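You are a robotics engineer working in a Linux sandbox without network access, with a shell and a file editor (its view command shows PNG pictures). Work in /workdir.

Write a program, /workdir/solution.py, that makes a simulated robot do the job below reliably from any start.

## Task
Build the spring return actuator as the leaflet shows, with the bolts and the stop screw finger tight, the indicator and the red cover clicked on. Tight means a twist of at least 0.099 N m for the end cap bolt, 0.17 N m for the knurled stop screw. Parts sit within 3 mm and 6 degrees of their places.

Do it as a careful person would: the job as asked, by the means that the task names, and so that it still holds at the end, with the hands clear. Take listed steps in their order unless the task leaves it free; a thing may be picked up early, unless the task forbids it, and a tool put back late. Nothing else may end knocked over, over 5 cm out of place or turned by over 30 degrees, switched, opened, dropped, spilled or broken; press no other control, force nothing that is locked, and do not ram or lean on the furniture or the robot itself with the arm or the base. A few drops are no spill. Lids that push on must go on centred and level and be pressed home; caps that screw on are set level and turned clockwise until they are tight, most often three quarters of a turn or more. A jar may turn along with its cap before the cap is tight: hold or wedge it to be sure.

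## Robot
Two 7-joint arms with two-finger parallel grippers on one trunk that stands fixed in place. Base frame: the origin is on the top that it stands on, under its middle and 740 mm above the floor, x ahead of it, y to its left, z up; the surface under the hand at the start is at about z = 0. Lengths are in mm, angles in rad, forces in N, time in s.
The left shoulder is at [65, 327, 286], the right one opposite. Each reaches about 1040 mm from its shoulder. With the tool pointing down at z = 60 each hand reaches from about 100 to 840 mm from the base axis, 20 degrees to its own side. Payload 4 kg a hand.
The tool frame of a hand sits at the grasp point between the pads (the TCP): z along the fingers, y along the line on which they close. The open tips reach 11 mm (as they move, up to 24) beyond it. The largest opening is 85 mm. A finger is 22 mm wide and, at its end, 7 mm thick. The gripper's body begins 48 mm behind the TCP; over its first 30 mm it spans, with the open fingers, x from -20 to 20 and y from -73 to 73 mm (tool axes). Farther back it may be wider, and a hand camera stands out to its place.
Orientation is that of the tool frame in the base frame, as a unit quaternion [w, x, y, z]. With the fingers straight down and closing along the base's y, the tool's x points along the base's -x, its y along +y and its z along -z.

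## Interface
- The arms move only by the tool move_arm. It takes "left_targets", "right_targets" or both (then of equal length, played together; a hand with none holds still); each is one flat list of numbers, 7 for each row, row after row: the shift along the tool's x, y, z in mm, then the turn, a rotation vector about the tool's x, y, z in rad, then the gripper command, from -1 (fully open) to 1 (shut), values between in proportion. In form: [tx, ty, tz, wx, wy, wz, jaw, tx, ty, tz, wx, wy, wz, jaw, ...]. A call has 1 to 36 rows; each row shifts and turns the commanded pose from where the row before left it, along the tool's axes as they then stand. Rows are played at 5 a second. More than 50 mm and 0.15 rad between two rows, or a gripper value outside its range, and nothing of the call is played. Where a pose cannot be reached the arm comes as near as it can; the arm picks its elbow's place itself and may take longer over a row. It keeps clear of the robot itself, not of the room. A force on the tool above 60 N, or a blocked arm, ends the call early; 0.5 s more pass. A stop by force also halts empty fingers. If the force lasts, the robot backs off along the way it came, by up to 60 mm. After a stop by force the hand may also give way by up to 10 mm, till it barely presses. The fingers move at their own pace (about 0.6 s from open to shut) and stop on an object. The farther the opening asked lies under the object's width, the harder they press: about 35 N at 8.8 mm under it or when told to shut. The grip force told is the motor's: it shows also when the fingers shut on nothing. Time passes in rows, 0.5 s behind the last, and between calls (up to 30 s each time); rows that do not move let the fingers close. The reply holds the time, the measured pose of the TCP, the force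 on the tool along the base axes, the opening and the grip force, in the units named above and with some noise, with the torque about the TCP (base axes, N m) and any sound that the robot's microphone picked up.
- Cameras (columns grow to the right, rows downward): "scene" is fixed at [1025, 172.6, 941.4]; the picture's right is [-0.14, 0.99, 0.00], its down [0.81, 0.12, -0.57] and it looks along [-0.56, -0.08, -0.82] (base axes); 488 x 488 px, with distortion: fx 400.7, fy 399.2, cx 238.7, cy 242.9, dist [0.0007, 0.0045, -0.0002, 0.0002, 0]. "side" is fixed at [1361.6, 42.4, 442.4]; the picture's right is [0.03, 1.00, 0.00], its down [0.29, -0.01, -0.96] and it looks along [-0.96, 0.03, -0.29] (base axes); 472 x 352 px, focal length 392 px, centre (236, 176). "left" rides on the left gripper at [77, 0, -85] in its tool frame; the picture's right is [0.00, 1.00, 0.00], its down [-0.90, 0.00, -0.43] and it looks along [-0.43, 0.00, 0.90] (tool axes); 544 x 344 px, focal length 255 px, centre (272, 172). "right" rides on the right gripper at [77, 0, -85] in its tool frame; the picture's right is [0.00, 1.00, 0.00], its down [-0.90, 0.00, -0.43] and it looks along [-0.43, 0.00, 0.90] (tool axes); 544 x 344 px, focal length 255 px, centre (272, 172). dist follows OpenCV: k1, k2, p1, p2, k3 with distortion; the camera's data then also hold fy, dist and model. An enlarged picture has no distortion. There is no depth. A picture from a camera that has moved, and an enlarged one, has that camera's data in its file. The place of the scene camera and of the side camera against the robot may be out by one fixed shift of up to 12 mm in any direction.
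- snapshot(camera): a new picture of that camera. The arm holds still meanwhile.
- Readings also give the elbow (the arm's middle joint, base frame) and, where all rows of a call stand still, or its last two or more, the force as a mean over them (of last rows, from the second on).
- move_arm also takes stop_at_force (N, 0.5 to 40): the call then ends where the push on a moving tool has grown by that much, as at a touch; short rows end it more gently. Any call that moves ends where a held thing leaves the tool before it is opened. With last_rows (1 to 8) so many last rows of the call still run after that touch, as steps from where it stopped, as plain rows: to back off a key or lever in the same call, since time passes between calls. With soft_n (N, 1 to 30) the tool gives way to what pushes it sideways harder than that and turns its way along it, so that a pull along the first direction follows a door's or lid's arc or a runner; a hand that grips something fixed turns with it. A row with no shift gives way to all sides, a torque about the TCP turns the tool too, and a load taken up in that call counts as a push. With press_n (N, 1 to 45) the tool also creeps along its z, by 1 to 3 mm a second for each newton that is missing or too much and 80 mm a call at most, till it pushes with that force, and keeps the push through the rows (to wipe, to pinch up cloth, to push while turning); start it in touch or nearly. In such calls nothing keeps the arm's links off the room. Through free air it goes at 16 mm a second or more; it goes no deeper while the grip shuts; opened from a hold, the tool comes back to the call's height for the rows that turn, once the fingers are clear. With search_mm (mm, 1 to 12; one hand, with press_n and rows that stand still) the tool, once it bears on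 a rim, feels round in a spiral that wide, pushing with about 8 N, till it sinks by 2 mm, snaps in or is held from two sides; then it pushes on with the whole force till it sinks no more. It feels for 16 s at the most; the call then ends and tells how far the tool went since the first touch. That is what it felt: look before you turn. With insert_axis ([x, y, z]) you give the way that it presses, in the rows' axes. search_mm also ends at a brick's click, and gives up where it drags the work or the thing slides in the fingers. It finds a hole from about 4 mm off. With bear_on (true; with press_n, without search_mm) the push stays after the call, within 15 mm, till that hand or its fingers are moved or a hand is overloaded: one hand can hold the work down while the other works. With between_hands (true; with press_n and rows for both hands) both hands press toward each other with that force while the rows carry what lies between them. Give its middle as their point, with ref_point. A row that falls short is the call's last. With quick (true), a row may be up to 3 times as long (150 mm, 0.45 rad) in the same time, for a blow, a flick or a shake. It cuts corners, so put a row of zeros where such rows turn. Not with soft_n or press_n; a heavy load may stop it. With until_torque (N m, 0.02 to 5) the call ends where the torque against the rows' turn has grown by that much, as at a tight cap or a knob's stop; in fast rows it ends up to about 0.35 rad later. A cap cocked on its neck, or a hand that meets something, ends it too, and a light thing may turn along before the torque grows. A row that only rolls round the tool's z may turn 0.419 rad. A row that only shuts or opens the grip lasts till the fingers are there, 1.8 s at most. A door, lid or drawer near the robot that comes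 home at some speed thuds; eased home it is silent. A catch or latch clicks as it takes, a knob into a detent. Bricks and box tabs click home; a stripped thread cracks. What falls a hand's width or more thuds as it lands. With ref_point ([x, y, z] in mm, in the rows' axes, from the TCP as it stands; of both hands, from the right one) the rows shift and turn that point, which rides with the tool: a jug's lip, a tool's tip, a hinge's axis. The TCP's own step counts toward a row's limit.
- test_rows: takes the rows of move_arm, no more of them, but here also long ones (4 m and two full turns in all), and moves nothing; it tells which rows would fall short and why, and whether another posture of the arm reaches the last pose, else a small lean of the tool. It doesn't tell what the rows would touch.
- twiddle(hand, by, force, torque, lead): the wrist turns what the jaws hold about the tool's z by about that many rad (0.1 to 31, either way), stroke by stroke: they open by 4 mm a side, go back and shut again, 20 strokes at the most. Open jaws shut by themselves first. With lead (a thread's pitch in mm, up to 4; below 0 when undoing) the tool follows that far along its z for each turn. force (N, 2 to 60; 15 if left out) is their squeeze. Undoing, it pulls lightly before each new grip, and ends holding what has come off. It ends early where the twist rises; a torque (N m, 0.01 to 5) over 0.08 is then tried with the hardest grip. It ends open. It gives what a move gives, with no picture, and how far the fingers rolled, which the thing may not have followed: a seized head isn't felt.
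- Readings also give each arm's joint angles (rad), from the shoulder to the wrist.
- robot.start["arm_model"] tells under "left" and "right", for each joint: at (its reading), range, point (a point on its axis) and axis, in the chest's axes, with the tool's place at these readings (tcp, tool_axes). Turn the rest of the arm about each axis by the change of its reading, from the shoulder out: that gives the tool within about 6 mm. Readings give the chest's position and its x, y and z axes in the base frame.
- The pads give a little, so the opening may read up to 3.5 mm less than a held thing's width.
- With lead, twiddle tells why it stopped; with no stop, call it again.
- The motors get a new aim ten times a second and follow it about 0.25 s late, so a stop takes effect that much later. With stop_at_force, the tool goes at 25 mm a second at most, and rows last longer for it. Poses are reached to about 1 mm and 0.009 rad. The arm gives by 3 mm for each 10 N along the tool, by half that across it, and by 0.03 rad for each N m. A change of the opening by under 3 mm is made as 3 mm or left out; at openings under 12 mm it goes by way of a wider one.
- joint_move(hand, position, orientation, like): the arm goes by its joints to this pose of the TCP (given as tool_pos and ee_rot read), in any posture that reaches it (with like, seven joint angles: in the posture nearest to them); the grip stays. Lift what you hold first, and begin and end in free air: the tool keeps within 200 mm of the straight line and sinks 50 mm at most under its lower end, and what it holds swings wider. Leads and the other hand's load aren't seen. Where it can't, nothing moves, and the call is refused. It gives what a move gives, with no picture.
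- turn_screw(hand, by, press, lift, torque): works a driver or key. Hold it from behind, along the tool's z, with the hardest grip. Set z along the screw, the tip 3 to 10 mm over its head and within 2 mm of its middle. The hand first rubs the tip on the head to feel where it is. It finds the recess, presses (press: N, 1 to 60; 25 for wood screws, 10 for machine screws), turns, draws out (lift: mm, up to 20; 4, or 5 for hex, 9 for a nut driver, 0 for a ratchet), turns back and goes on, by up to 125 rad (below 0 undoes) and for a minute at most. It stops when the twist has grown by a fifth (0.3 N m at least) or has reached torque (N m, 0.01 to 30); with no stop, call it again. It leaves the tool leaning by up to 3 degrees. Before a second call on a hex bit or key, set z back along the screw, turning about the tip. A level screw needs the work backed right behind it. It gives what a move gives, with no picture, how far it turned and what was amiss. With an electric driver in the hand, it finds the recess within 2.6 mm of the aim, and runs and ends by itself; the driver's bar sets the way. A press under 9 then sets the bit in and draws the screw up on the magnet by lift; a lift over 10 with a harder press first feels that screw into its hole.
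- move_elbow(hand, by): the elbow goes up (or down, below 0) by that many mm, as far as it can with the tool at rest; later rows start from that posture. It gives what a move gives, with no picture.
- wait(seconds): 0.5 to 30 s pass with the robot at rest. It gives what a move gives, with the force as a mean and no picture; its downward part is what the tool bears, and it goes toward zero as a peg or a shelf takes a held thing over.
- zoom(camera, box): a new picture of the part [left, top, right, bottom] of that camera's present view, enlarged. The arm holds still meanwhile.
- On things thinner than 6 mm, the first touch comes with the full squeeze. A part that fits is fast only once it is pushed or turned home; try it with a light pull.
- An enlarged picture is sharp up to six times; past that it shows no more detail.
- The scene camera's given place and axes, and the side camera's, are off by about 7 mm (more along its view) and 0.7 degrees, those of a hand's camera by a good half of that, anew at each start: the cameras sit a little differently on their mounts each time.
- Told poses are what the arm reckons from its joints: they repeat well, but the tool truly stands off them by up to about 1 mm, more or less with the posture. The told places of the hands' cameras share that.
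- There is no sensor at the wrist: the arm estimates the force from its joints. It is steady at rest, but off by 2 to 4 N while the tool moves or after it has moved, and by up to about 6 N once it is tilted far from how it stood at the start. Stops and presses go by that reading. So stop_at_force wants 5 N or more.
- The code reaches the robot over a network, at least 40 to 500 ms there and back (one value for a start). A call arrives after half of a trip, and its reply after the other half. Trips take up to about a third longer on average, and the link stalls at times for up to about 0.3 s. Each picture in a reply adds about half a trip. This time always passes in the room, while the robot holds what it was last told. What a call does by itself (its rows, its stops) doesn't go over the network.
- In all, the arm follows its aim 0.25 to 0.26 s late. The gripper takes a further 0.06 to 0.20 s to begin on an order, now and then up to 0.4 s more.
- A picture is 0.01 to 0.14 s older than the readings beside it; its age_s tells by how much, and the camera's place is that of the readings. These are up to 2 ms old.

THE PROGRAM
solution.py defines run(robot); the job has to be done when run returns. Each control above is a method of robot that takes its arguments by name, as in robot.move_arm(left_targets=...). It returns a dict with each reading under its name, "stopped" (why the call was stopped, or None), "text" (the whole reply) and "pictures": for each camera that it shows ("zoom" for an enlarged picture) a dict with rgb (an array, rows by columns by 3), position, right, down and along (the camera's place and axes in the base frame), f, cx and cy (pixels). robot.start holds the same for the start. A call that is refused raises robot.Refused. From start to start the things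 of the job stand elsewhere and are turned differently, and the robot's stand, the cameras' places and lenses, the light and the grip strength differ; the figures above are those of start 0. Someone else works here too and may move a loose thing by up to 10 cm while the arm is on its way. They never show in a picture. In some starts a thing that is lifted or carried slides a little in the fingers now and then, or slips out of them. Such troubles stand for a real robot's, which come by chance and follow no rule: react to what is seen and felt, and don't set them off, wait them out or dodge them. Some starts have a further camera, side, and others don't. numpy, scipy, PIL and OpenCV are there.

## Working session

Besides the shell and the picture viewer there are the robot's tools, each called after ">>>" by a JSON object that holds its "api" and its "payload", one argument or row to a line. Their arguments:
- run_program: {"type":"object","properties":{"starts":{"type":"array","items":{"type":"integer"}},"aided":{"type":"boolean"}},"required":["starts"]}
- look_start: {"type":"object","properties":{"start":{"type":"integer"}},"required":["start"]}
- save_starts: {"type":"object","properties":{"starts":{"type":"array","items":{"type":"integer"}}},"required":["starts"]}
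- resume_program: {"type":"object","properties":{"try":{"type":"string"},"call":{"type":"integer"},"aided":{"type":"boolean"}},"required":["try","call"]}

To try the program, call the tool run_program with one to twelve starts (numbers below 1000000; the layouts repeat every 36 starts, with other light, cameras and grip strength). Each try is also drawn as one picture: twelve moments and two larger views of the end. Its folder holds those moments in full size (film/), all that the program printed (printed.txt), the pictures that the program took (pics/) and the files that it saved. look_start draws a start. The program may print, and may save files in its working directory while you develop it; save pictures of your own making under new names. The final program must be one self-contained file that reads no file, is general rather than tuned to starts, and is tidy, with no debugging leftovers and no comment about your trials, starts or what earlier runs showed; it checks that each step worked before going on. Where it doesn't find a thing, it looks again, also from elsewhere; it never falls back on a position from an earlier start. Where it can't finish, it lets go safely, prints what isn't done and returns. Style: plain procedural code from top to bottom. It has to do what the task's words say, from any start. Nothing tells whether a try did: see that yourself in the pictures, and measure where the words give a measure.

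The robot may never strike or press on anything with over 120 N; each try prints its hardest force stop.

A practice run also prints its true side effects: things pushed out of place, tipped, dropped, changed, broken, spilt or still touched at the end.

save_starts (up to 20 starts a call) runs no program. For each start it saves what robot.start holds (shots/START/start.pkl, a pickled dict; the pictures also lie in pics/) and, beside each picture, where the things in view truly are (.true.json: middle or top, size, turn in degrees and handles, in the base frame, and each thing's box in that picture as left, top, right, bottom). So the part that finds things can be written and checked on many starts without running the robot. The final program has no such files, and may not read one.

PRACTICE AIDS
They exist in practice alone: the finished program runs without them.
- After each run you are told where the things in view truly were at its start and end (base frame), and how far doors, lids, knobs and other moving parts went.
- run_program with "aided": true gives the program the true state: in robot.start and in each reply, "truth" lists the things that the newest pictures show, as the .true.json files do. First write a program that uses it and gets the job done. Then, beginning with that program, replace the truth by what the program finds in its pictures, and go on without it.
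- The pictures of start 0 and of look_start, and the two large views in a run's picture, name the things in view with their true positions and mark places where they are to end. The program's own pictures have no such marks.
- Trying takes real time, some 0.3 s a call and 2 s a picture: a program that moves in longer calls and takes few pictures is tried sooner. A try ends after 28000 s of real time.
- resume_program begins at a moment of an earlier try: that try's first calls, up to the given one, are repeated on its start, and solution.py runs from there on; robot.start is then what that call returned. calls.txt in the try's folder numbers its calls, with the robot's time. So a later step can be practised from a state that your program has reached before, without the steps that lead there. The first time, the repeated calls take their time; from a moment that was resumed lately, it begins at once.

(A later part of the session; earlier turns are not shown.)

```bash
cd /workdir; cat src/55_look.py
```

```text
# ---------------------------------------------------------------- looking round

# Places (x, y) of the camera high over the bench and the side that it faces from; the second lot is for what is missed.
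STATIONS = ([(700, 200, 315), (502, -5, 315), (290, -215, 315), (220, 195, 225)],
            [(150, -170, 270), (330, 60, 20), (480, 330, 0), (780, 400, 330), (620, 80, 260)])
# Azimuth, lean and distance of the views of the body's top by which the camera is calibrated.
CALIBRATION_VIEWS = ([(225, 0, 190), (270, -20, 300), (315, 25, 200), (0, -25, 180), (45, 0, 190), (80, -15, 260),
                      (340, 5, 170)], [(250, 10, 220), (295, -10, 170), (20, 15, 240), (60, -25, 200)])


def overview(pose):
    """The whole view from a pose, then four enlarged quarters of what the fingers leave free of it."""
    if not visit(pose):
        return []
    size = S["view"]["size"]
    corners = [size * (x, y) for x in (1 / 12, 1 / 2) for y in (0, 5 / 12)]
    return [shoot([0, 0, *size])] + [shoot([*corner, *(corner + size * 5 / 12)]) for corner in corners]


def look_round(stations):
    """Pictures of the whole bench, taken from high enough to pass over whatever stands on it."""
    unseen = {"kind": "unseen", "pose": (np.zeros(3), np.eye(3))}
    S["things"].append(unseen)
    try:
        park(HELPER)
        if known("body"):
            forget(unseen)
        return [pic for x, y, az in stations
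                for pic in overview((vec(x, y, 420) - tool_down(az) @ CAMERA_PLACE, tool_down(az)))]
    finally:
        forget(unseen)


def balance_colours(pics):
    """Takes the light's colour from the brown of the bench."""
    grid = np.array([(x, y, 0) for x in range(100, 700, 20) for y in range(-200, 400, 20)], float)
    rgb = np.concatenate([sample(pic["rgb"], project(pic, grid))[inside(pic, project(pic, grid))] for pic in pics])
    brown = rgb[(rgb[:, 0] > 1.2 * rgb[:, 2]) & (rgb[:, 1] > rgb[:, 2]) & (rgb[:, 0] > rgb[:, 1])]
    S["gain"] = BENCH_COLOUR / np.median(brown if len(brown) > 200 else rgb, axis=0)


def calibrate(whole_views):
    """Looks at the body's top from several sides; tells whether its place and the camera's error came out."""
    pics, pads = [], pad_sightings(whole_views)
    for views in CALIBRATION_VIEWS:
        top = S["body"]["pose"][0] + BODY_TOP * EZ
        for pose in (view_pose(top, *view) for view in views):
            if visit(pose):
                pics.append(look(top, 75))
        if adjust_camera(pics, pads) and adjust_camera(pics, pads):
            return True
    return False


def in_body(point, R=np.eye(3)):
    return compose(S["body"]["pose"], (vec(*point), R))


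def side_hole_share(turned, pics):
    """How well the pictures show the side hole where it would be with the body turned by so much."""
    hole = compose(spun(S["body"]["pose"], turned), (vec(0, -48, SHAFT_HEIGHT), frame(-EY, EX)))
    facing = [pic for pic in pics if angle_between(pic["at"] - hole[0], hole[1][:, 2]) < 70]
    return fit(FORMS["side hole"], hole, facing, freedom(0.3 * np.eye(3)), 1.5)[1]


def find_side_hole(pics):
    """Turns the body's frame so that its -y points out of the side hole."""
    for turned in sorted(range(0, 360, 90), key=lambda turned: -side_hole_share(turned, pics)):
        out = spun(S["body"]["pose"], turned)[1] @ -EY
        hole = S["body"]["pose"][0] + 48 * out + SHAFT_HEIGHT * EZ
        for pose in (view_pose(hole, azimuth(out) + aside, 20, 200) for aside in (0, 25, -25)):
            if visit(pose) and side_hole_share(turned, [look(hole, 40)]) > 0.35:
                S["body"]["pose"] = spun(S["body"]["pose"], turned)
                return
    raise Trouble("the body's side hole was not found")


def find_leaflet(pics, least):
    """Adds the leaflet to the known things if it scores so much; its print misleads, so many places are tried."""
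    score, pose, _ = best_of([(0, None, 0), *sightings("leaflet", pics, WHOLE_BENCH, 30, 0, False)])
    S["things"] = [thing for thing in S["things"] if thing["kind"] != "leaflet"]
    if score > 0.35:
        S["things"].append({"kind": "leaflet", "pose": pose})
    return score


def survey():
    """Finds the body, calibrates the camera on it, and finds everything else on the bench."""
    pics = []
    for stations in STATIONS:
        pics += look_round(stations)
        if not known("body"):
            balance_colours(pics)
            S["things"] = []
            if not detect("body", pics[::5], 1):
                continue
            S["body"] = known("body")[0]
            detect("leaflet", pics[::5], 1)
            if not calibrate(pics[::5]):
                S["things"] = []
                continue
            for pic in pics:
                place_camera(pic, S["camera_error"])
            find_side_hole(pics)
            S["things"] = [S["body"], {"kind": "foot", "pose": S["body"]["pose"]}]
        for kind in filter(missing, KINDS):
            detect(kind, pics[::5] if kind == "leaflet" else pics, missing(kind))
        if not any(map(missing, KINDS)):
            break
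    if not known("body"):
        raise Trouble("the body was not found")


def top_height():
    """How high the flat top of the assembly is by now."""
    return CAP_TOP if any(cap["fitted"] for cap in known("end cap")) else BODY_TOP


def places_to_look(near):
    """Pictures, region and floor for each stage of a search: round a point, on the assembly, all over the bench."""
    if near is not None:
        spot = vec(*near[:2], S["bench"])
        views = [view_pose(spot, az, lean, 380) for lean in (-15, 0) for az in (315, 50, 230, 0, 270, 100)]
        yield sum(itertools.islice(filter(None, map(overview, views)), 3), []), (spot[:2] - 180, spot[:2] + 180), 0
    top = in_body((0, 0, top_height()))[0]
    views = filter(visit, (view_pose(top, az, 0, 230) for az in (315, 45, 225, 0, 270)))
    yield [look(top, 75) for _ in itertools.islice(views, 3)], (top[:2] - 70, top[:2] + 70), top_height()
    pics = []
    for stations in STATIONS:
        pics += look_round(stations)
        yield pics, WHOLE_BENCH, 0


def loose_parts():
    return [thing for thing in S["things"] if thing["kind"] in JOBS and not thing["fitted"]]


def seems_gone(thing, pics):
    """Whether pictures that should show a part at its known place don't."""
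    blockers = blockers_near(thing["pose"], thing)
    pics = [pic for pic in pics if in_sight(thing["kind"], thing["pose"], pic, blockers)[0].mean() > 0.6]
    return len(pics) > 2 and refit(thing, thing["pose"], pics, freedom([2 * EX, 2 * EY]), 1.5)[0] < 0.22


def search(kind, near=None):
    """Looks for a part that isn't where it was, and gives it; others that have been moved are found anew too."""
    for pics, region, floor in places_to_look(near):
        doubtful = [thing for thing in loose_parts() if not floor and seems_gone(thing, pics)]
        for thing in doubtful:
            forget(thing)
        found = detect(kind, pics, 1, region, floor, astray=True)
        for thing in doubtful:
            if not detect(thing["kind"], pics, 1, region, astray=True) and not overlaps(thing["kind"], thing["pose"]):
                S["things"].append(thing)
        note("looked for", kind, floor, [thing["pose"] for thing in found][0] if found else None, [thing["kind"] for thing in doubtful])
        if found:
            return found[0]
    raise DeadEnd(f"no {kind} was found")


def close_pictures(thing, leans=(-10, 5, 20)):
    """Takes picture after picture of a thing from places where it shows well, each from another side."""
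    form, pose, blockers = FORMS[thing["kind"]], thing["pose"], blockers_near(thing["pose"], thing) + POSTS
    X, middle = form["skin"][::max(1, len(form["skin"]) // 50)] @ pose[1].T + pose[0], middle_of(thing["kind"], pose)
    options = []
    for az, lean, away in itertools.product(range(15, 360, 30), leans, (150, 220, 320)):
        view = view_pose(middle, az, lean, away + form["radius"])
        for cost, joints in postures(HAND, view)[:1]:
            eye = view[0] + view[1] @ CAMERA_PLACE
            options.append((cost + 10 * covered(X, eye, blockers) + away / 120 - lean / 40, joints, view, eye))
    while options:
        options.sort(key=lambda option: option[0] + 0.7 * np.abs(option[1] - joint_angles(HAND)).max())
        _, _, view, eye = options.pop(0)
        if visit(view):
            options = [option for option in options if angle_between(option[3] - middle, eye - middle) > 35]
            yield look(middle, form["radius"] + (24 if thing["astray"] else 12))


def refit(thing, pose, pics, free, reach):
    """Draws a pose of a thing onto close pictures; gives (score, pose)."""
    kind, blockers = thing["kind"], blockers_near(pose, thing)
    pose, share = fit(FORMS[kind], pose, pics, free, reach, blockers, middle_of(kind, pose))
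    return share * min(1.0, colour_share(kind, pose, pics, blockers) / 0.4), pose


def settled(kind, pose):
    """The pose set exactly into the way of resting that it is near, if the thing has an even side to rest on."""
    for up, _ in KINDS[kind][3] if kind != "piston" else ():
        axis = pose[1][:, 2]
        lean = angle_between(axis, EZ) - angle_between(up, EZ)
        if abs(lean) < 6:
            R = turn(np.cross(axis, EZ) / max(np.hypot(*axis[:2]), 1e-9) * np.radians(lean))
            middle = middle_of(kind, pose)
            return middle + R @ (pose[0] - middle), R @ pose[1]
    return pose


def bar_evidence(thing, pose, pics):
    """How plainly the pictures show the indicator's black bar where it would be at this pose."""
    X, likes = BAR_MARKS @ pose[1].T + pose[0], []
    for pic in pics:
        seen = inside(pic, project(pic, X), 2)
        for blocker in [(FORMS["indicator"], pose), *pic["fingers"], *blockers_near(pose, thing)]:
            seen &= ~hidden(*blocker, X, pic["at"])
        left, bar, right = (sample(pic["rgb"], project(pic, X + aside * pose[1][:, 1]))[seen, 0] + 1
                            for aside in (-5.5, 0, 5.5))
        likes += list(np.clip(4 * (1 - bar / np.minimum(left, right)), 0, 1) - 0.3)
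    return np.sum(likes) / (len(likes) + len(X) / 2)


def rack_evidence(thing, pose, pics):
    """How plainly the pictures show the piston's rack where it would be at this pose."""
    blockers = [(FORMS["piston disc"], pose), *blockers_near(pose, thing)]
    shown = sum(len(outline(FORMS["piston rack"], pose, pic, blockers)[0]) for pic in pics)
    share = fit(FORMS["piston rack"], pose, pics, freedom(0.3 * np.eye(3)), 1.0, blockers)[1]
    return share * shown / (shown + 50) - 0.1


def hollow_evidence(thing, pose, pics):
    """How plainly the pictures show the cover's dark hollow, and its even top, where they would be at this pose."""
    likes = []
    for pic, (z, facing) in itertools.product(pics, ((0, -1), (15, 1))):
        hollow, rim = (circle(r, 12, z) @ pose[1].T + pose[0] for r in (6, 12))
        if (angle_between(pic["at"] - pose[0], facing * pose[1][:, 2]) < 68
                and covered(hollow, pic["at"], [*pic["fingers"], *blockers_near(pose, thing)]) < 0.2):
            inner, outer = (np.median(sample(pic["rgb"], project(pic, X))[:, 0]) + 1 for X in (hollow, rim))
            likes.append(facing * (0.5 - np.clip(5 * (0.95 - inner / outer), 0, 1)))
    return np.sum(likes) / (len(likes) + 0.5)


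# What shows which way a part is turned, where its outline doesn't.
TELLING = {"piston": rack_evidence, "indicator": bar_evidence, "cover": hollow_evidence}


def told_apart(thing, pics):
    """Of the turns that leave a part's outline much the same, the pose that shows; looks from lower if none does."""
    kind, face_down = thing["kind"], thing["pose"][1][2, 2] < -0.3
    flips, spins = {"piston": ((0,), range(0, 360, 10 if face_down else 60)),
                    "indicator": ((0, 180), range(0, 180, 10)), "cover": ((0, 180), (0,))}[kind]
    middle, more, evidence = FORMS[kind]["middle"][2] * EZ, close_pictures(thing, (20, 30, 40)), TELLING[kind]
    turns = [about(EY, flip) @ about(EZ, spin) for flip in flips for spin in spins]
    poses = [compose(thing["pose"], (middle - R @ middle, R)) for R in turns]
    while True:
        score, pose = best_of((evidence(thing, pose, pics), pose) for pose in poses)
        note("told apart", round(score, 2), len(pics))
        pic = next(more, None) if score < 0.22 and len(pics) < 7 else None
        if pic is None:
            return pose
        pics.append(pic)


def leaning(kind, pose, by):
    """A pose tipped by a rotation vector about the thing's middle, its lowest point kept as high as it was."""
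    tipped = nudged(pose, vec(0, 0, 0, *by), middle_of(kind, pose))
    was, now = (place[2] + (FORMS[kind]["corners"] @ R[2]).min() for place, R in (pose, tipped))
    return moved(tipped, (was - now) * EZ)


def any_tilt(thing, pose, pics):
    """Draws a part onto close pictures with every freedom, also as leaning on something; gives (score, pose)."""
    kind, found = thing["kind"], [refit(thing, pose, pics, freedom(2 * np.eye(3), 3 * np.eye(3)), 2.0)]
    if found[0][0] < 0.75:
        tipped = [leaning(kind, pose, heading(az) * np.radians(tilt))
                  for tilt, step in ((10, 45), (20, 30), (30, 20)) for az in range(0, 360, step)]
        for _, rough in scan(FORMS[kind], tipped, pics, (EX, EY), 10.0, blockers_near(pose, thing))[:4]:
            score, rough = refit(thing, rough, pics, freedom(3 * np.eye(3), 5 * np.eye(3)), 3.0)
            found.append((score - 0.05, rough))
    return best_of(found)


def make_out(thing):
    """Takes close pictures of a part that isn't counted among the things; gives the score, its pose, and them."""
    kind, middle = thing["kind"], middle_of(thing["kind"], thing["pose"])
    S["things"].append(thing)
    try:
        pics = list(itertools.islice(close_pictures(thing), 2 + thing["astray"]))
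    finally:
        forget(thing)
    floor, region = top_height() * (middle[2] > BODY_TOP - 30), (middle[:2] - 50, middle[:2] + 50)
    rough = [examine(kind, thing["pose"], pics)]
    rough += [(score, pose) for score, pose, _ in sightings(kind, pics, region, 1, floor, thing["astray"])]
    least = max(0.05, 0.5 * max(score for score, _ in rough))
    score, pose = best_of([any_tilt(thing, pose, pics) for score, pose in rough if score > least] or rough)
    return score * bool(floor or not overlaps(kind, pose)), pose, pics


def pin_down(thing, pics):
    """Sets the exact pose of a part that close pictures show, with the turn that its outline leaves open."""
    kind = thing["kind"]
    if kind in TELLING:
        thing["pose"] = told_apart(thing, pics)
    spin = [4 * thing["pose"][1][:, 2]] if KINDS[kind][2] else []
    free_score, free_pose = refit(thing, thing["pose"], pics, freedom(2 * np.eye(3), 3 * np.eye(3)), 2.0)
    score, pose = refit(thing, settled(kind, free_pose), pics, freedom(2 * np.eye(3), [3 * EZ, *spin]), 1.2)
    thing["score"], thing["pose"] = (score, pose) if score > free_score - 0.08 else (free_score, free_pose)
    sunk = -hovers(kind, thing["pose"], thing)
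    thing["sunk"] = np.clip(sunk, 0, 1.6) * (sunk < 2.5)
    note("inspected", kind, thing["pose"], round(score, 2), round(free_score, 2))


def inspect(thing):
    """Looks closely at a loose part for its exact pose, and finds it anew where it has gone."""
    kind, lost = thing["kind"], all(other is not thing for other in S["things"])
    for _ in range(6):
        if lost:
            found = search(kind, middle_of(kind, thing["pose"]))
            thing["pose"], thing["astray"] = found["pose"], True
            forget(found)
        forget(thing)
        aimed_at = middle_of(kind, thing["pose"])
        score, pose, pics = make_out(thing)
        lost = score <= 0.4
        if lost and not thing["astray"]:
            lost, thing["astray"] = False, True
        elif lost:
            note("not there", kind, pose, score)
            S["looked in vain"][kind].append(aimed_at)
        else:
            thing["pose"] = pose
            if np.linalg.norm(middle_of(kind, pose) - aimed_at) < 20:
                S["things"].append(thing)
                return pin_down(thing, pics)
    raise Trouble(f"the {kind} could not be made out")
```

```bash
cd /workdir; cat src/50_find.py; cat tz.py
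```

```text
# ---------------------------------------------------------------- finding things

CELL = 2.0  # mm to a cell of the bench's maps
WHOLE_BENCH = vec(-80, -420), vec(900, 640)
GREYS = ("dark", "metal", "white")


def standing(things):
    """The things that can hide others: all but the flat holders."""
    return [thing for thing in things if thing["kind"] == "foot" or KINDS[thing["kind"]][1] != "dark"]


def middle_of(kind, pose):
    return pose[0] + pose[1] @ FORMS[kind]["middle"]


def colour_maps(colour, pics, region, floor):
    """Gives a function for the map, at a height, of how far the pictures agree on a colour nothing known explains."""
    layers, size = [], tuple(np.ceil((region[1] - region[0]) / CELL).astype(int).tolist())
    for pic in pics:
        alike, unlike = [*pic["fingers"], *POSTS], []
        for thing in standing(S["things"]):
            own = KINDS.get(thing["kind"], (0, "metal"))[1]
            same = own == colour or (own in GREYS and colour in GREYS) or thing["kind"] in ("body", "leaflet")
            if middle_of(thing["kind"], thing["pose"])[2] > floor - 1:
                (alike if same else unlike).append((FORMS[thing["kind"]], thing["pose"]))
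        free = 1 - silhouette(pic, alike)
        like = likeness(cv2.GaussianBlur(pic["rgb"], (0, 0), 0.8), colour) * free
        layers.append(np.dstack([like, np.maximum(free * (1 - silhouette(pic, unlike)), like)]))

    @functools.lru_cache(48)
    def level(z):
        total = np.zeros((size[1], size[0], 2), np.float32)
        for pic, layer in zip(pics, layers):
            K = np.array([[pic["f"], 0, pic["centre"][0]], [0, pic["f"], pic["centre"][1]], [0, 0, 1]])
            H = K @ pic["axes"].T @ np.column_stack([CELL * EX, CELL * EY, vec(*region[0], z) - pic["at"]])
            warped = cv2.warpPerspective(layer, H, size, flags=cv2.INTER_LINEAR | cv2.WARP_INVERSE_MAP)
            depth = H[2, 0] * np.arange(size[0]) + H[2, 1] * np.arange(size[1])[:, None] + H[2, 2]
            total += warped * (depth > 0)[..., None]
        return (total[..., 0] + 0.1) / (total[..., 1] + 0.3)

    return level


def resting_poses(kind, up, lift):
    """The poses, over the bench's origin, of a thing that rests with a given side up, turned every way."""
    form, period = FORMS[kind], KINDS[kind][2]
    R = frame(up, EX + 0.01 * EY if abs(up[2]) > 0.99 else EZ).T
    z = S["bench"] + lift - (form["corners"] @ up).min()
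    span, step = period if abs(up[2]) > 0.99 else 360, 15 if form["size"] < 100 else 5
    return [(z * EZ, about(EZ, yaw) @ R) for yaw in range(0, max(span, 1), step)]


def halo(form, R):
    """Points round a thing, level with its core, at which its colour has ended."""
    if len(form["halo"]):
        return form["halo"]
    outward = np.concatenate([circle(r, 12) for r in (8, 12, 16, 21)]) @ R
    X = (form["core"][:, None] + outward).reshape(-1, 3)
    X = X[np.abs(distance(form, (np.zeros(3), np.eye(3)), X) - 7) < 2]
    return X[np.argsort(np.arctan2(*(X @ R.T).T[:2]))][np.linspace(0, len(X) - 1, 16).astype(int)]


def any_way_up(kind, step):
    """Upward directions, in a part's own frame, that cover every way in which it may lean."""
    spins = {"piston": (0, 90, 180, 270), "end cap": (0, 45)}.get(kind, (0,))
    return [tilted(tilt, spin) for tilt in range(0, 91 if kind in TWO_WAY else 181, step)
            for spin in (spins if tilt % 180 else (0,))]


def votes(kind, pics, region, wanted, floor, ways):
    """The likeliest poses of a kind of thing by its colour alone, a few for each way (up, lift) in which it may lie."""
    form, level, found = FORMS[kind], colour_maps(KINDS[kind][1], pics, region, floor), []
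    pad = int(form["size"] / CELL) + 15
    for up, lift in ways:
        poses, padded, best, which = resting_poses(kind, up, lift), {}, np.float32(-1), 0
        core, rim = form["core"], halo(form, poses[0][1])
        marks, weights = np.concatenate([core, rim]), [1 / len(core)] * len(core) + [-0.9 / len(rim)] * len(rim)
        for k, pose in enumerate(poses):
            vote = 0
            for (x, y, z), weight in zip(marks @ pose[1].T + pose[0], weights):
                z, column, row = 3 * round(z / 3), pad + round(x / CELL), pad + round(y / CELL)
                if z not in padded:
                    padded[z] = np.pad(level(z) - 1 / 3, pad)
                vote = vote + weight * padded[z][row:row - 2 * pad, column:column - 2 * pad]
            best, which = np.maximum(best, vote), np.where(vote > best, k, which)
        smooth = cv2.GaussianBlur(best, (0, 0), 1.5)
        rows, columns = np.nonzero((smooth == ndimage.maximum_filter(smooth, 9)) & (best > 0.08))
        peaks = [(smooth[y, x], moved(poses[which[y, x]], vec(*region[0], 0) + CELL * vec(x, y, 0)))
                 for y, x in zip(rows, columns)]
        peaks = (peak for peak in sorted(peaks, key=lambda peak: -peak[0]) if not overlaps(kind, peak[1]))
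        found += itertools.islice(peaks, wanted)
    return found


def in_sight(kind, pose, pic, blockers):
    """Which of a thing's core points a picture shows, and where."""
    X = FORMS[kind]["core"] @ pose[1].T + pose[0]
    uv = project(pic, X)
    seen = inside(pic, uv, 2)
    for form, other in [*pic["fingers"], *blockers] if seen.any() else ():
        seen &= ~hidden(form, other, X, pic["at"])
    return seen, uv


def colour_share(kind, pose, pics, blockers):
    """How much of a thing at this pose has its colour in the pictures."""
    likes = []
    for pic in pics:
        seen, uv = in_sight(kind, pose, pic, blockers)
        likes += list(likeness(sample(pic["rgb"], uv), KINDS[kind][1])[seen])
    return float(np.mean(likes)) if likes else 0.0


def blockers_near(pose, *left_out):
    """The shapes that may hide a part of a thing at this pose; the body is sunk a little, as its bore lies open."""
    return [(FORMS[thing["kind"]], moved(thing["pose"], -3 * EZ * (thing["kind"] == "body")))
            for thing in S["things"] if all(thing is not out for out in left_out)
            and np.linalg.norm(thing["pose"][0] - pose[0]) < 2 * FORMS[thing["kind"]]["size"] + 60]


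def spun(pose, degrees, axis=EZ):
    return pose[0], about(axis, degrees) @ pose[1]


def overlaps(kind, pose):
    """Whether a thing at this pose would stand where a known one does."""
    X = FORMS[kind]["core"] @ pose[1].T + pose[0]
    if KINDS[kind][1] == "dark":
        X[:, 2] = S["bench"] + 2
    skin = FORMS[kind]["skin"] @ pose[1].T + pose[0]
    return (any((distance(FORMS[thing["kind"]], thing["pose"], X) < -0.5).mean() > 0.2 for thing in S["things"])
            or any((distance(FORMS[kind], twin["pose"], skin) < -1).mean() > 0.08 for twin in known(kind)))


def hovers(kind, pose, *left_out):
    """How far a thing at this pose is from anything that could bear it."""
    X = np.concatenate([FORMS[kind]["skin"], FORMS[kind]["corners"]]) @ pose[1].T + pose[0]
    return gaps(X, np.zeros(len(X)), others(*left_out)).min()


def core_of(kind, pose):
    return pose[0] + pose[1] @ FORMS[kind]["core"].mean(0)


def turned_about(kind, pose):
    """A rough pose turned about the upright, as far as its turn is in doubt."""
    span = max(KINDS[kind][2], 1) if abs(pose[1][2, 2]) > 0.99 else 360
    step = min(15, 280 / np.linalg.norm((FORMS[kind]["skin"] @ pose[1].T)[:, :2], axis=1).max())
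    turns = np.arange(0, span, step) if span < 52 * step else (step * np.arange(-3, 4) + vec(0, 180)[:, None]).ravel()
    return [spun(pose, turn_by) for turn_by in turns]


def tumbled(kind, pose):
    """A rough pose turned every way about its coloured bulk, as far as the bench allows."""
    form = FORMS[kind]
    poses = [(core_of(kind, pose) - R @ form["core"].mean(0), R)
             for up in any_way_up(kind, 15) for _, R in resting_poses(kind, up, 0)]
    return [(place, R) for place, R in poses if place[2] + (form["corners"] @ R[2]).min() > S["bench"] - 8] or [pose]


def examine(kind, pose, pics, any_way=False):
    """Draws a rough pose onto the pictures, if need be turned any way up; gives (score, pose)."""
    form, blockers = FORMS[kind], blockers_near(pose)
    shown = [in_sight(kind, pose, pic, blockers)[0].mean() for pic in pics]
    order = sorted(range(len(pics)), key=lambda k: -shown[k] * pics[k]["f"] ** 0.2)
    pics = [pics[k] for k in order[:6] if shown[k] > 0.2]
    if not pics or colour_share(kind, pose, pics, blockers) < 0.15:
        return 0.0, pose
    poses = (tumbled if any_way else turned_about)(kind, pose)
    rough = scan(form, poses, pics[:3], (EX, EY), 8.0 if any_way else 6.0, blockers, 80)
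    loose = 5 if any_way or kind == "piston" else 0.3
    free = freedom([3 * EX, 3 * EY, (3 if loose > 1 or kind == "body" else 0.3) * EZ], [loose * EX, loose * EY, 4 * EZ])
    found = []
    for _, pose in rough[:8 if any_way else 2]:
        pose, share = fit(form, pose, pics, free, 4.0 if any_way else 2.5, blockers)
        share *= min(1.0, colour_share(kind, pose, pics, blockers) / 0.5)
        found.append((share * (0.6 if kind != "piston" and hovers(kind, pose) > 3 else 1) - 0.04 * any_way, pose))
    return best_of(found)


def sightings(kind, pics, region, wanted, floor, astray):
    """Where the pictures may show a kind of thing, as (score, pose, vote); a part that is astray may lie any way up.

    With a floor it is looked for at that height, on top of the assembly.
    """
    ways = [(up, lift) for up, lifts in KINDS[kind][3] for lift in ((floor,) if floor else lifts)]
    seen = [(*examine(kind, pose, pics), vote) for vote, pose in votes(kind, pics, region, wanted, floor, ways)]
    if astray:
        ways, tried = [(up, floor + lift) for up in any_way_up(kind, 30) for lift in (0, 7, 14, 21, 30, 42)], []
        for vote, pose in sorted(votes(kind, pics, region, wanted, floor, ways), key=lambda entry: -entry[0]):
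            if len(tried) < 3 and all(np.linalg.norm(core_of(kind, pose) - other) > 10 * wanted for other in tried):
                tried.append(core_of(kind, pose))
                seen.append((*examine(kind, pose, pics, any_way=True), vote))
    return seen


def detect(kind, pics, wanted, region=WHOLE_BENCH, floor=0, astray=False):
    """Adds to the known things up to so many of a kind that the pictures show; gives those.

    Places at which a close look has shown no such thing count for less.
    """
    def trust(pose):
        return 0.6 ** sum(np.linalg.norm(middle_of(kind, pose) - place) < 25 for place in S["looked in vain"][kind])

    seen = [(score * trust(pose), pose, vote)
            for score, pose, vote in sightings(kind, pics, region, wanted + 2, floor, astray)]
    added = []
    for score, pose, vote in sorted(seen, key=lambda entry: -entry[0] * min(entry[2], 0.6)):
        if score > 0.25 and len(added) < wanted and not overlaps(kind, pose):
            added.append({"kind": kind, "pose": pose, "fitted": False, "astray": astray})
            S["things"].append(added[-1])
    return added


def known(kind):
    return [thing for thing in S["things"] if thing["kind"] == kind]


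def missing(kind):
    return KINDS[kind][0] - len(known(kind))


def forget(thing):
    S["things"] = [other for other in S["things"] if other is not thing]


def pad_sightings(pics):
    """For whole views that show the open fingers well: the picture, the pads' corners, and where they fall in it."""
    seen, corners = [], PAD_FACES.reshape(-1, 3)
    for pic in pics:
        told, bare = pic["fingers"][0][1], dict(pic, fingers=[])
        tries = [moved(told, pic["axes"][:, 2] * depth) for depth in range(-12, 13, 2)]
        pose = scan(FORMS["pads"], tries, [bare], pic["axes"].T, 8)[0][1]
        for reach in (2.0, 1.0):
            pose, share = fit(FORMS["pads"], pose, [bare], freedom(3 * np.eye(3), 0.5 * np.eye(3)), reach)
        if share > 0.75:
            seen.append((bare, corners @ told[1].T + told[0], project(pic, corners @ pose[1].T + pose[0])))
    return seen


def adjust_camera(pics, pads):
    """Finds the body's place and the camera's error from pictures of the body's top; tells whether that worked."""
    body, marks = S["body"], np.concatenate([BOLT_PLACES + BODY_TOP * EZ, circle(39, 4, BODY_TOP + 5)])
    seen, top = [], body["pose"][0] + BODY_TOP * body["pose"][1][:, 2]
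    body["pose"] = top - BODY_TOP * EZ, frame(EZ, body["pose"][1][:, 0])
    for pic in pics:
        sight = frame(top - pic["at"], EX + 0.1 * EY)
        tries = [moved(body["pose"], sight[:, 2] * depth) for depth in range(-20, 21, 4)]
        pose = scan(FORMS["body"], tries, [pic], sight.T, 14)[0][1]
        for reach in (3.0, 1.2):
            pose, share = fit(FORMS["body"], pose, [pic], freedom(np.eye(3) * 4, np.eye(3) * 1.5), reach, centre=top)
        if share > 0.65:
            seen.append((pic, project(pic, marks @ pose[1].T + pose[0])))
    if len(seen) < 4:
        return False

    def misfit(x):
        pose = nudged(body["pose"], vec(*x[6:9], 0, 0, x[9]), body["pose"][0])
        errors = [x[:3] / 4, x[3:6] / 0.008, x[6:9] / 20]
        for pic, uv in seen:
            place_camera(pic, x[:6])
            off = (project(pic, marks @ pose[1].T + pose[0]) - uv) * np.linalg.norm(top - pic["at"]) / pic["f"]
            errors += [off.mean(0) / 0.25, (off - off.mean(0)).ravel() / 0.08]
        for pic, corners, uv in pads:
            place_camera(pic, x[:6])
            errors.append((project(pic, corners) - uv).ravel() / 1.0)
        return np.concatenate(errors)

    x = least_squares(misfit, np.concatenate([S["camera_error"], np.zeros(4)]), loss="soft_l1",
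                      x_scale=vec(1, 1, 1, 0.005, 0.005, 0.005, 1, 1, 1, 0.005)).x
    S["camera_error"] = x[:6]
    body["pose"] = nudged(body["pose"], vec(*x[6:9], 0, 0, x[9]), body["pose"][0])
    S["bench"] = body["pose"][0][2]
    for pic in pics:
        place_camera(pic, x[:6])
    return True
"state from the pictures of a run without log"
from tk import *
def zp(d,k,width=85):
    raw=loadpic(zooms(d)[k]); p=picture(raw,S['camera_error']); T=compose(p['told'],inverse(S['view']['mount'])); p['fingers']=[(hand_form(width),T)]; return p
def zsurvey(d):
    f=f'v/zs_{d}.pkl'; d='/workdir/runs/'+d; load('025_start40',60,'surveyed')
    if os.path.exists(f): S.update(pickle.load(open(f,'rb'))); return d
    S['things']=[]; S['camera_error']=np.zeros(6); S['bench']=0.0; n=[0]
    def nxt(*a): n[0]+=1; return zp(d,n[0]-1)
    keep={k:getattr(sol,k) for k in ('shoot','look','visit','park')}
    sol.shoot=sol.look=nxt; sol.visit=lambda p:True; sol.park=lambda h:None
    sol.STATIONS=sol.STATIONS[:1]; survey()
    for k,v in keep.items(): setattr(sol,k,v)
    pickle.dump({k:S[k] for k in ('things','camera_error','bench','body','gain')},open(f,'wb')); print([k for k in KINDS if missing(k)],S['camera_error'],n)
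    return d
def zinspect(d,kind,idx):
    P=[zp(d,k) for k in idx]; X=tri(P,[p['rgb'].shape[1::-1]*np.ones(2)/2 for p in P]); th=[t for t in known(kind) if not t['fitted']][0]
    R=resting_poses(kind,KINDS[kind][3][0][0],0)[0][1]; th['pose']=(X-R@FORMS[kind]['middle'],R); forget(th); th['astray']=True
    it=iter(P); sol.close_pictures=lambda *a:it
    t=time.time(); score,pose,pics=make_out(th); th['pose']=pose; S['things'].append(th)
    print(kind,f'score {score:.2f}',show(pose),f'{time.time()-t:.0f}s'); pin_down(th,pics); print('  mid (base)',middle_of(kind,th['pose'])); return th
def rerig():
    keep={k:S[k] for k in ('things','camera_error','bench','body','gain')}; rig('025_start40',60,'surveyed'); S.update(keep)
```

```bash
cd /workdir; cat src/70_steps.py
```

```text
# ---------------------------------------------------------------- the assembly

SIDEWAYS, UPRIGHT = frame(-EY, EX), np.eye(3)
HOMES = {"pinion": ((0, -15, SHAFT_HEIGHT), SIDEWAYS), "bush": ((0, -47.5, SHAFT_HEIGHT), SIDEWAYS),
         "collar": ((0, -62.3, 99.5), SIDEWAYS), "indicator": ((0, -74, 99.3), SIDEWAYS),
         "piston": ((0, 0, 150), UPRIGHT), "seal": ((0, 0, 152.3), UPRIGHT), "end cap": ((0, 0, 154), UPRIGHT),
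         "washer": ((0, 0, 205.7), UPRIGHT), "stop screw": ((0, 0, 207.2), UPRIGHT),
         "cover": ((0, 0, 209.2), UPRIGHT)}
SPRING_HEIGHT = 163.0
THREADS = {"bolt": (1.25, 0.18), "stop screw": (1.5, 0.3)}  # pitch (mm), and the twist they are taken to (N m)
CLICKING = ("indicator", "cover")
ASKEW = {"indicator": 3.0, "end cap": 0.8}  # degrees of turn about the axis that are set right
GENTLE, FIRM = 18, 48  # N; a hand that points down can push sideways only gently
# Parts that the finger tips push home: on the end at this z, with this opening, and how hard at first.
PUSHED = {"pinion": (61, 0, GENTLE), "bush": (11, 23, FIRM), "collar": (4, 18, GENTLE), "indicator": (8, 0, FIRM),
          "piston": (16, 0, 35), "seal": (2.3, 85, FIRM), "end cap": (52, 18, 40), "cover": (15, 0, FIRM)}
# The other parts drop into their holes, and may then stand out of their places by so many mm.
DROPPED = {"spring": 3.0, "bolt": 7.9, "washer": 2.5, "stop screw": 11.0}


def along(home, by):
    return moved(home, by * home[1][:, 2])


def way_out(pose, home):
    """How far a part at this pose still stands out of its place."""
    return (pose[0] - home[0]) @ home[1][:, 2]


def clicked():
    """Whether the part in work has been heard to snap on, and not to come off again."""
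    return S["heard"].rfind("snap") > S["heard"].rfind("pop")


def press(hand, goal, axis, newtons, idle):
    """Pushes against an axis towards a pose, step by step, up to a force over the idle reading; then eases off."""
    def give():
        return (tool(hand)[0] - S["aim"][hand][0]) @ axis

    for _ in range(14):
        lacking = newtons - (force(hand) - idle) @ axis
        if lacking < 2 or give() > newtons / 1.3 or (tool(hand)[0] - goal[0]) @ axis < -5:
            break
        if line(hand, moved(S["aim"][hand], -axis * min(0.5 + lacking / 2.5, 7)), step=3)["stopped"]:
            break
    note("press", hand, round((force(hand) - idle) @ axis), round(give(), 1), round((tool(hand)[0] - goal[0]) @ axis, 1), S["heard"])
    line(hand, moved(S["aim"][hand], axis * max(give() - 1, 0)), step=3)


def insert(home):
    """Brings the held part into its place, as far as the fingers can follow, and lets go."""
    thing, axis = S["held"], home[1][:, 2]
    job = JOBS[thing["kind"]]

    def carrying(out):
        return compose(along(home, out), inverse(thing["in_hand"]))

    def left():
        return way_out(held_pose(), home) - job.short

    for attempt in range(3):
        travel(HAND, carrying(job.entry + 20))
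        check_hold()
        idle = force(HAND)
        checked(line(HAND, carrying(job.entry + 7)))
        line(HAND, carrying(job.short - (0 if thing["kind"] in ("pinion", "seal") else 3)), step=4, stop_at_force=9)
        note("guarded", thing["kind"], round(left(), 1), S["now"]["stopped"])
        if holding() and 0.5 < left() < job.guided:
            press(HAND, carrying(0), axis, GENTLE, idle)
        if holding() and left() > job.engaged and not clicked():
            play(HAND, [[0] * 6] * 8, press_n=12, search_mm=3 + attempt,
                 insert_axis=(S["aim"][HAND][1].T @ -axis).tolist())
            note("searched", round(left(), 1), S["heard"], S["now"]["stopped"])
        if not holding() or left() < job.engaged or clicked():
            return let_go()
        line(HAND, moved(S["aim"][HAND], axis * (job.entry + 15 - left() - job.short)), step=10)
    raise Trouble(f"the {thing['kind']} did not go in")


def measure(thing, home):
    """Looks at a part in the assembly; gives its pose in the frame of its place, or None if it is out of line."""
    kind, (*across, axis) = thing["kind"], home[1].T
    expected, more = way_out(thing["pose"], home), close_pictures(thing)
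    spins = range(0, 60, 10) if kind == "bolt" else range(-12, 13, 3) if JOBS[kind].key else (0,)
    poses = [along(spun(home, spin, axis), out) for out in np.arange(-2, JOBS[kind].entry + 4, 1.5) for spin in spins
             if abs(out - expected) < 14]
    free = freedom([2 * axis, *across], [*across, 3 * axis][:2 + bool(KINDS[kind][2])])
    pics = []
    for _ in range(2):
        pics += itertools.islice(more, 2)
        rough = scan(FORMS[kind], poses or [home], pics, across, 2.4, blockers_near(home, thing))
        starts = [home, along(home, JOBS[kind].short), *(pose for _, pose in rough[:5])]
        score, pose = max((refit(thing, start, pics, free, 1.5) for start in starts),
                          key=lambda entry: entry[0] - 0.03 * np.linalg.norm(np.cross(entry[1][0] - home[0], axis)))
        off = compose(inverse(home), pose)
        note("measured", kind, off[0], np.degrees(rotvec(off[1])), round(score, 2))
        if score > 0.3 and np.hypot(*off[0][:2]) < 3 and angle_between(off[1][:, 2], EZ) < 10:
            thing["pose"], thing["score"] = pose, score
            return off
    return None


def pushing_pose(thing, home):
    """The best pose in which the finger tips touch the end of a part that is in its place; or None.

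    The fingers stand on other spots than in the push before, where they can.
    """
    (end, width, _), axis, best = PUSHED[thing["kind"]], home[1][:, 2], (np.inf, None)
    for tilt, flip, spin in itertools.product((0, 15, 25, 70), (0, 180), SPINS):
        R = home[1] @ about(EZ, spin) @ about(EY, tilt) @ frame(-EZ, heading(flip))
        pose = tips_on(along(home, end)[0], R, axis, width)
        if angle_between(R[:, 2], -EZ) < (25 if working_hand() == HAND else 91):
            cost = (tilt / 14) ** 2 + stance([pose, moved(pose, 45 * axis)])[0]
            cost += 2 * abs(R[:, 1] @ thing.get("pushed across", np.zeros(3)))
            if cost < best[0]:
                cost += crowding([moved(pose, 3 * axis), moved(pose, 45 * axis)], width, others(thing), 14)
                best = min(best, (cost, pose), key=lambda entry: entry[0])
    return best[1]


def push(thing, home, newtons):
    """Pushes on the end of a part with the finger tips; gives how far out it then felt, or None if out of reach."""
    hand, axis, pose = working_hand(), home[1][:, 2], pushing_pose(thing, home)
    if pose is None:
        return None
    clear = moved(pose, (way_out(thing["pose"], home) + 30) * axis)
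    set_jaws(hand, PUSHED[thing["kind"]][1])
    travel(hand, clear)
    idle = force(hand)
    line(hand, moved(pose, -3 * axis), step=4, stop_at_force=10)
    press(hand, pose, axis, newtons, idle)
    felt = (tool(hand)[0] - pose[0]) @ axis
    thing["pose"] = along(thing["pose"], max(felt, 0) - way_out(thing["pose"], home))
    thing["pushed across"] = pose[1][:, 1]
    note("pushed", thing["kind"], round(felt, 1), pose)
    if line(hand, clear, step=10)["stopped"]:
        checked(line(hand, clear, step=10))
    return felt


def push_home(thing, home, newtons):
    """Pushes a part home: firmly from the side with the helping hand, else with the one that brought it."""
    felt = by_helper(push, thing, home, newtons) if abs(home[1][2, 2]) < 0.5 and newtons > GENTLE else None
    if felt is None:
        felt = push(thing, home, newtons)
    if felt is None:
        raise DeadEnd(f"the {thing['kind']} can't be reached to push it home")
    return felt


def turn_home(thing, home, degrees):
    """Takes hold of a part in the assembly as it was brought there, and turns it about its axis."""
    hold, width = inverse(thing["in_hand"]), thing["grip"].width + 10
    come_down(thing, hold, width)
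    set_jaws(HAND, 0)
    thing["pose"] = spun(thing["pose"], degrees, home[1][:, 2])
    line(HAND, compose(thing["pose"], hold), compose(thing["pose"], hold))
    set_jaws(HAND, width)
    line(HAND, backed(S["aim"][HAND], 45), step=15)


def seat(thing, home):
    """Checks that a part that was let go is in its place, and sets it right if need be; False if it isn't there."""
    kind, felt, turns = thing["kind"], None, 0
    for _ in range(9):
        off = measure(thing, home)
        if off is None or kind in DROPPED:
            return off is not None and off[0][2] < DROPPED[kind]
        askew = azimuth(off[1][:, 0])
        if abs(askew) > ASKEW.get(kind, 180) and turns < 3:
            turn_home(thing, home, -askew)
            turns += 1
        elif felt is None:
            felt = push_home(thing, home, PUSHED[kind][2])
        elif clicked() if kind in CLICKING else felt + off[0][2] < 3.2:
            return True
        else:
            felt = push_home(thing, home, FIRM)
    raise DeadEnd(f"the {kind} does not go home")


def next_loose(kind):
    """The loose part of a kind to take next: awkward ones first, while there is most room for the hand."""
    loose = [thing for thing in known(kind) if not thing["fitted"]]
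    if not loose:
        return search(kind)
    return min(loose, key=lambda thing: abs(thing["pose"][1][2, 2]) * 1000
               + min(distance(*post, thing["pose"][0]) for post in POSTS))


def make_safe():
    """After a step has gone wrong: draws the hands back and puts down what is still held."""
    hand, thing = working_hand(), S["held"]
    if holding():
        set_jaws(hand, 0)
    if holding():
        put_down(thing["pose"])
    elif thing:
        thing["pose"], S["held"] = (held_pose()[0] * (1, 1, 0) + (S["bench"] + 15) * EZ, held_pose()[1]), None
    line(hand, backed(S["aim"][hand], 30), step=15)
    park(HELPER)


def recover(trouble):
    """Gets ready for another try after a trouble, unless that is of no use."""
    if isinstance(trouble, DeadEnd):
        raise trouble
    print(f"Trying again: {trouble}.")
    try:
        make_safe()
    except (Trouble, S["robot"].Refused):
        make_safe()


def fetch(thing, home):
    """Takes a loose part and puts it into a place; gives the place as it is turned to take the part, or None."""
    job = JOBS[thing["kind"]]
    goals = [along(spun(home, spin, home[1][:, 2]), job.short) for spin in range(0, 360, job.key or 15)]
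    inspect(thing)
    if thing.get("misses", 0) > 2 and drag(thing):
        return None
    grasp = plan_grasp(thing, goals, home[1][:, 2], {}, {})
    note("grasp", thing["kind"], grasp and (grasp["way"], round(grasp["cost"], 1), grasp["opening"]))
    if grasp is None:
        set_up(thing, goals, home[1][:, 2])
        return None
    take(thing, grasp)
    S["heard"], place = "", along(grasp["goal"], -job.short)
    insert(place)
    return place


def assemble(kind, home):
    """Fits a part of a kind at a place; gives the part."""
    thing, place = next_loose(kind), None
    for _ in range(16):
        try:
            place = place or fetch(thing, home)
            if place and seat(thing, place):
                thing["fitted"], thing["home"], S["bumped"] = True, place, []
                S["looked in vain"].clear()
                return thing
            if place:
                place, thing["astray"] = None, True
        except (Trouble, S["robot"].Refused) as trouble:
            recover(trouble)
    raise DeadEnd(f"the {kind} could not be fitted")


def turning_hold(thing):
    """The handiest grip from straight above on the head of a bolt or screw, leaving the wrist room to roll."""
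    def awkwardness(hold):
        pose = compose(thing["pose"], hold)
        return (min((cost + abs(joints[6] + 1.25) for cost, joints in postures(HAND, pose)), default=np.inf)
                + crowding([pose], thing["grip"].width + 12, others(thing)))

    thing["pose"] = thing["pose"][0], frame(EZ, thing["pose"][1][:, 0])
    return min((hold_pose(thing["grip"], 0, 0, 4.5, 0, spin) for spin in range(30, 390, 60)), key=awkwardness)


def screw_down(thing):
    """Turns a bolt or screw that stands in its hole with the fingers; tells whether the twist rose as asked."""
    kind, home = thing["kind"], thing["home"]
    pitch, torque = THREADS[kind]
    hold = turning_hold(thing)
    come_down(thing, hold, thing["grip"].width + 12)
    set_jaws(HAND, 0)
    line(HAND, moved(S["aim"][HAND], -3 * EZ), step=3, stop_at_force=6)
    for _ in range(6):
        stopped = call("twiddle", hand=HAND, by=31, force=15, torque=torque, lead=pitch)["stopped"] or ""
        above = tool(HAND)[0][2] - compose(home, hold)[0][2]
        note("twiddled", round(above, 1), S["now"].get("fingers rolled"), stopped)
        if stopped or above < -4:
            break
    S["aim"][HAND], S["jaw"][HAND] = tool(HAND), 1 - 2 * opening(HAND) / 85
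    thing["pose"] = along(home, max(0, above))
    line(HAND, backed(S["aim"][HAND], 45), step=15)
    return "torque" in stopped


def tighten(thing):
    """Screws a bolt or screw down until it is both tight and seen to be in its place."""
    for _ in range(4):
        try:
            tight = screw_down(thing)
            off = measure(thing, thing["home"])
            if tight and off is not None and off[0][2] < 1.5:
                return
        except (Trouble, S["robot"].Refused) as trouble:
            recover(trouble)
            measure(thing, thing["home"])
    raise DeadEnd(f"the {thing['kind']} did not come tight")


def fit_springs():
    pockets = in_body((0, 0, SPRING_HEIGHT))[0], frame(EZ, known("piston")[0]["pose"][1][:, 0])
    for k in (0, 2, 4, 1, 3, 5):
        assemble("spring", compose(pockets, (POCKETS[k], UPRIGHT)))


def fit_seal():
    """Fits the seal, and sets right any spring that has been nudged on the way."""
    assemble("seal", in_body(*HOMES["seal"]))
    for spring in known("spring"):
        if not seat(spring, spring["home"]):
            spring["fitted"] = False
            assemble("spring", spring["home"])


def fit_bolts():
    holes = in_body((0, 0, CAP_TOP))[0], frame(EZ, known("end cap")[0]["pose"][1][:, 0])
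    bolts = [assemble("bolt", compose(holes, (BOLT_PLACES[k], UPRIGHT))) for k in (0, 2, 1, 3)]
    for bolt in bolts:
        tighten(bolt)


STEPS = ("pinion", "bush", "collar", "indicator", "piston", "springs", "seal", "end cap", "bolts", "washer",
         "stop screw", "cover")


def do_step(step):
    if step == "springs":
        fit_springs()
    elif step == "seal":
        fit_seal()
    elif step == "bolts":
        fit_bolts()
    elif step == "stop screw":
        tighten(assemble(step, in_body(*HOMES[step])))
    else:
        assemble(step, in_body(*HOMES[step]))


def run(robot):
    begin(robot)
    to_do = list(STEPS)
    try:
        survey()
        while to_do:
            do_step(to_do[0])
            del to_do[0]
    except Exception as trouble:  # whatever it is, the part in the hand is to be put down safely
        print(f"Stopped: {trouble}.")
    try:
        if to_do:
            make_safe()
        park(HAND)
    except Exception as trouble:
        print(f"The hand could not be parked: {trouble}.")
    print("Not done: " + ", ".join(to_do) + "." if to_do else "The actuator is built.")
```

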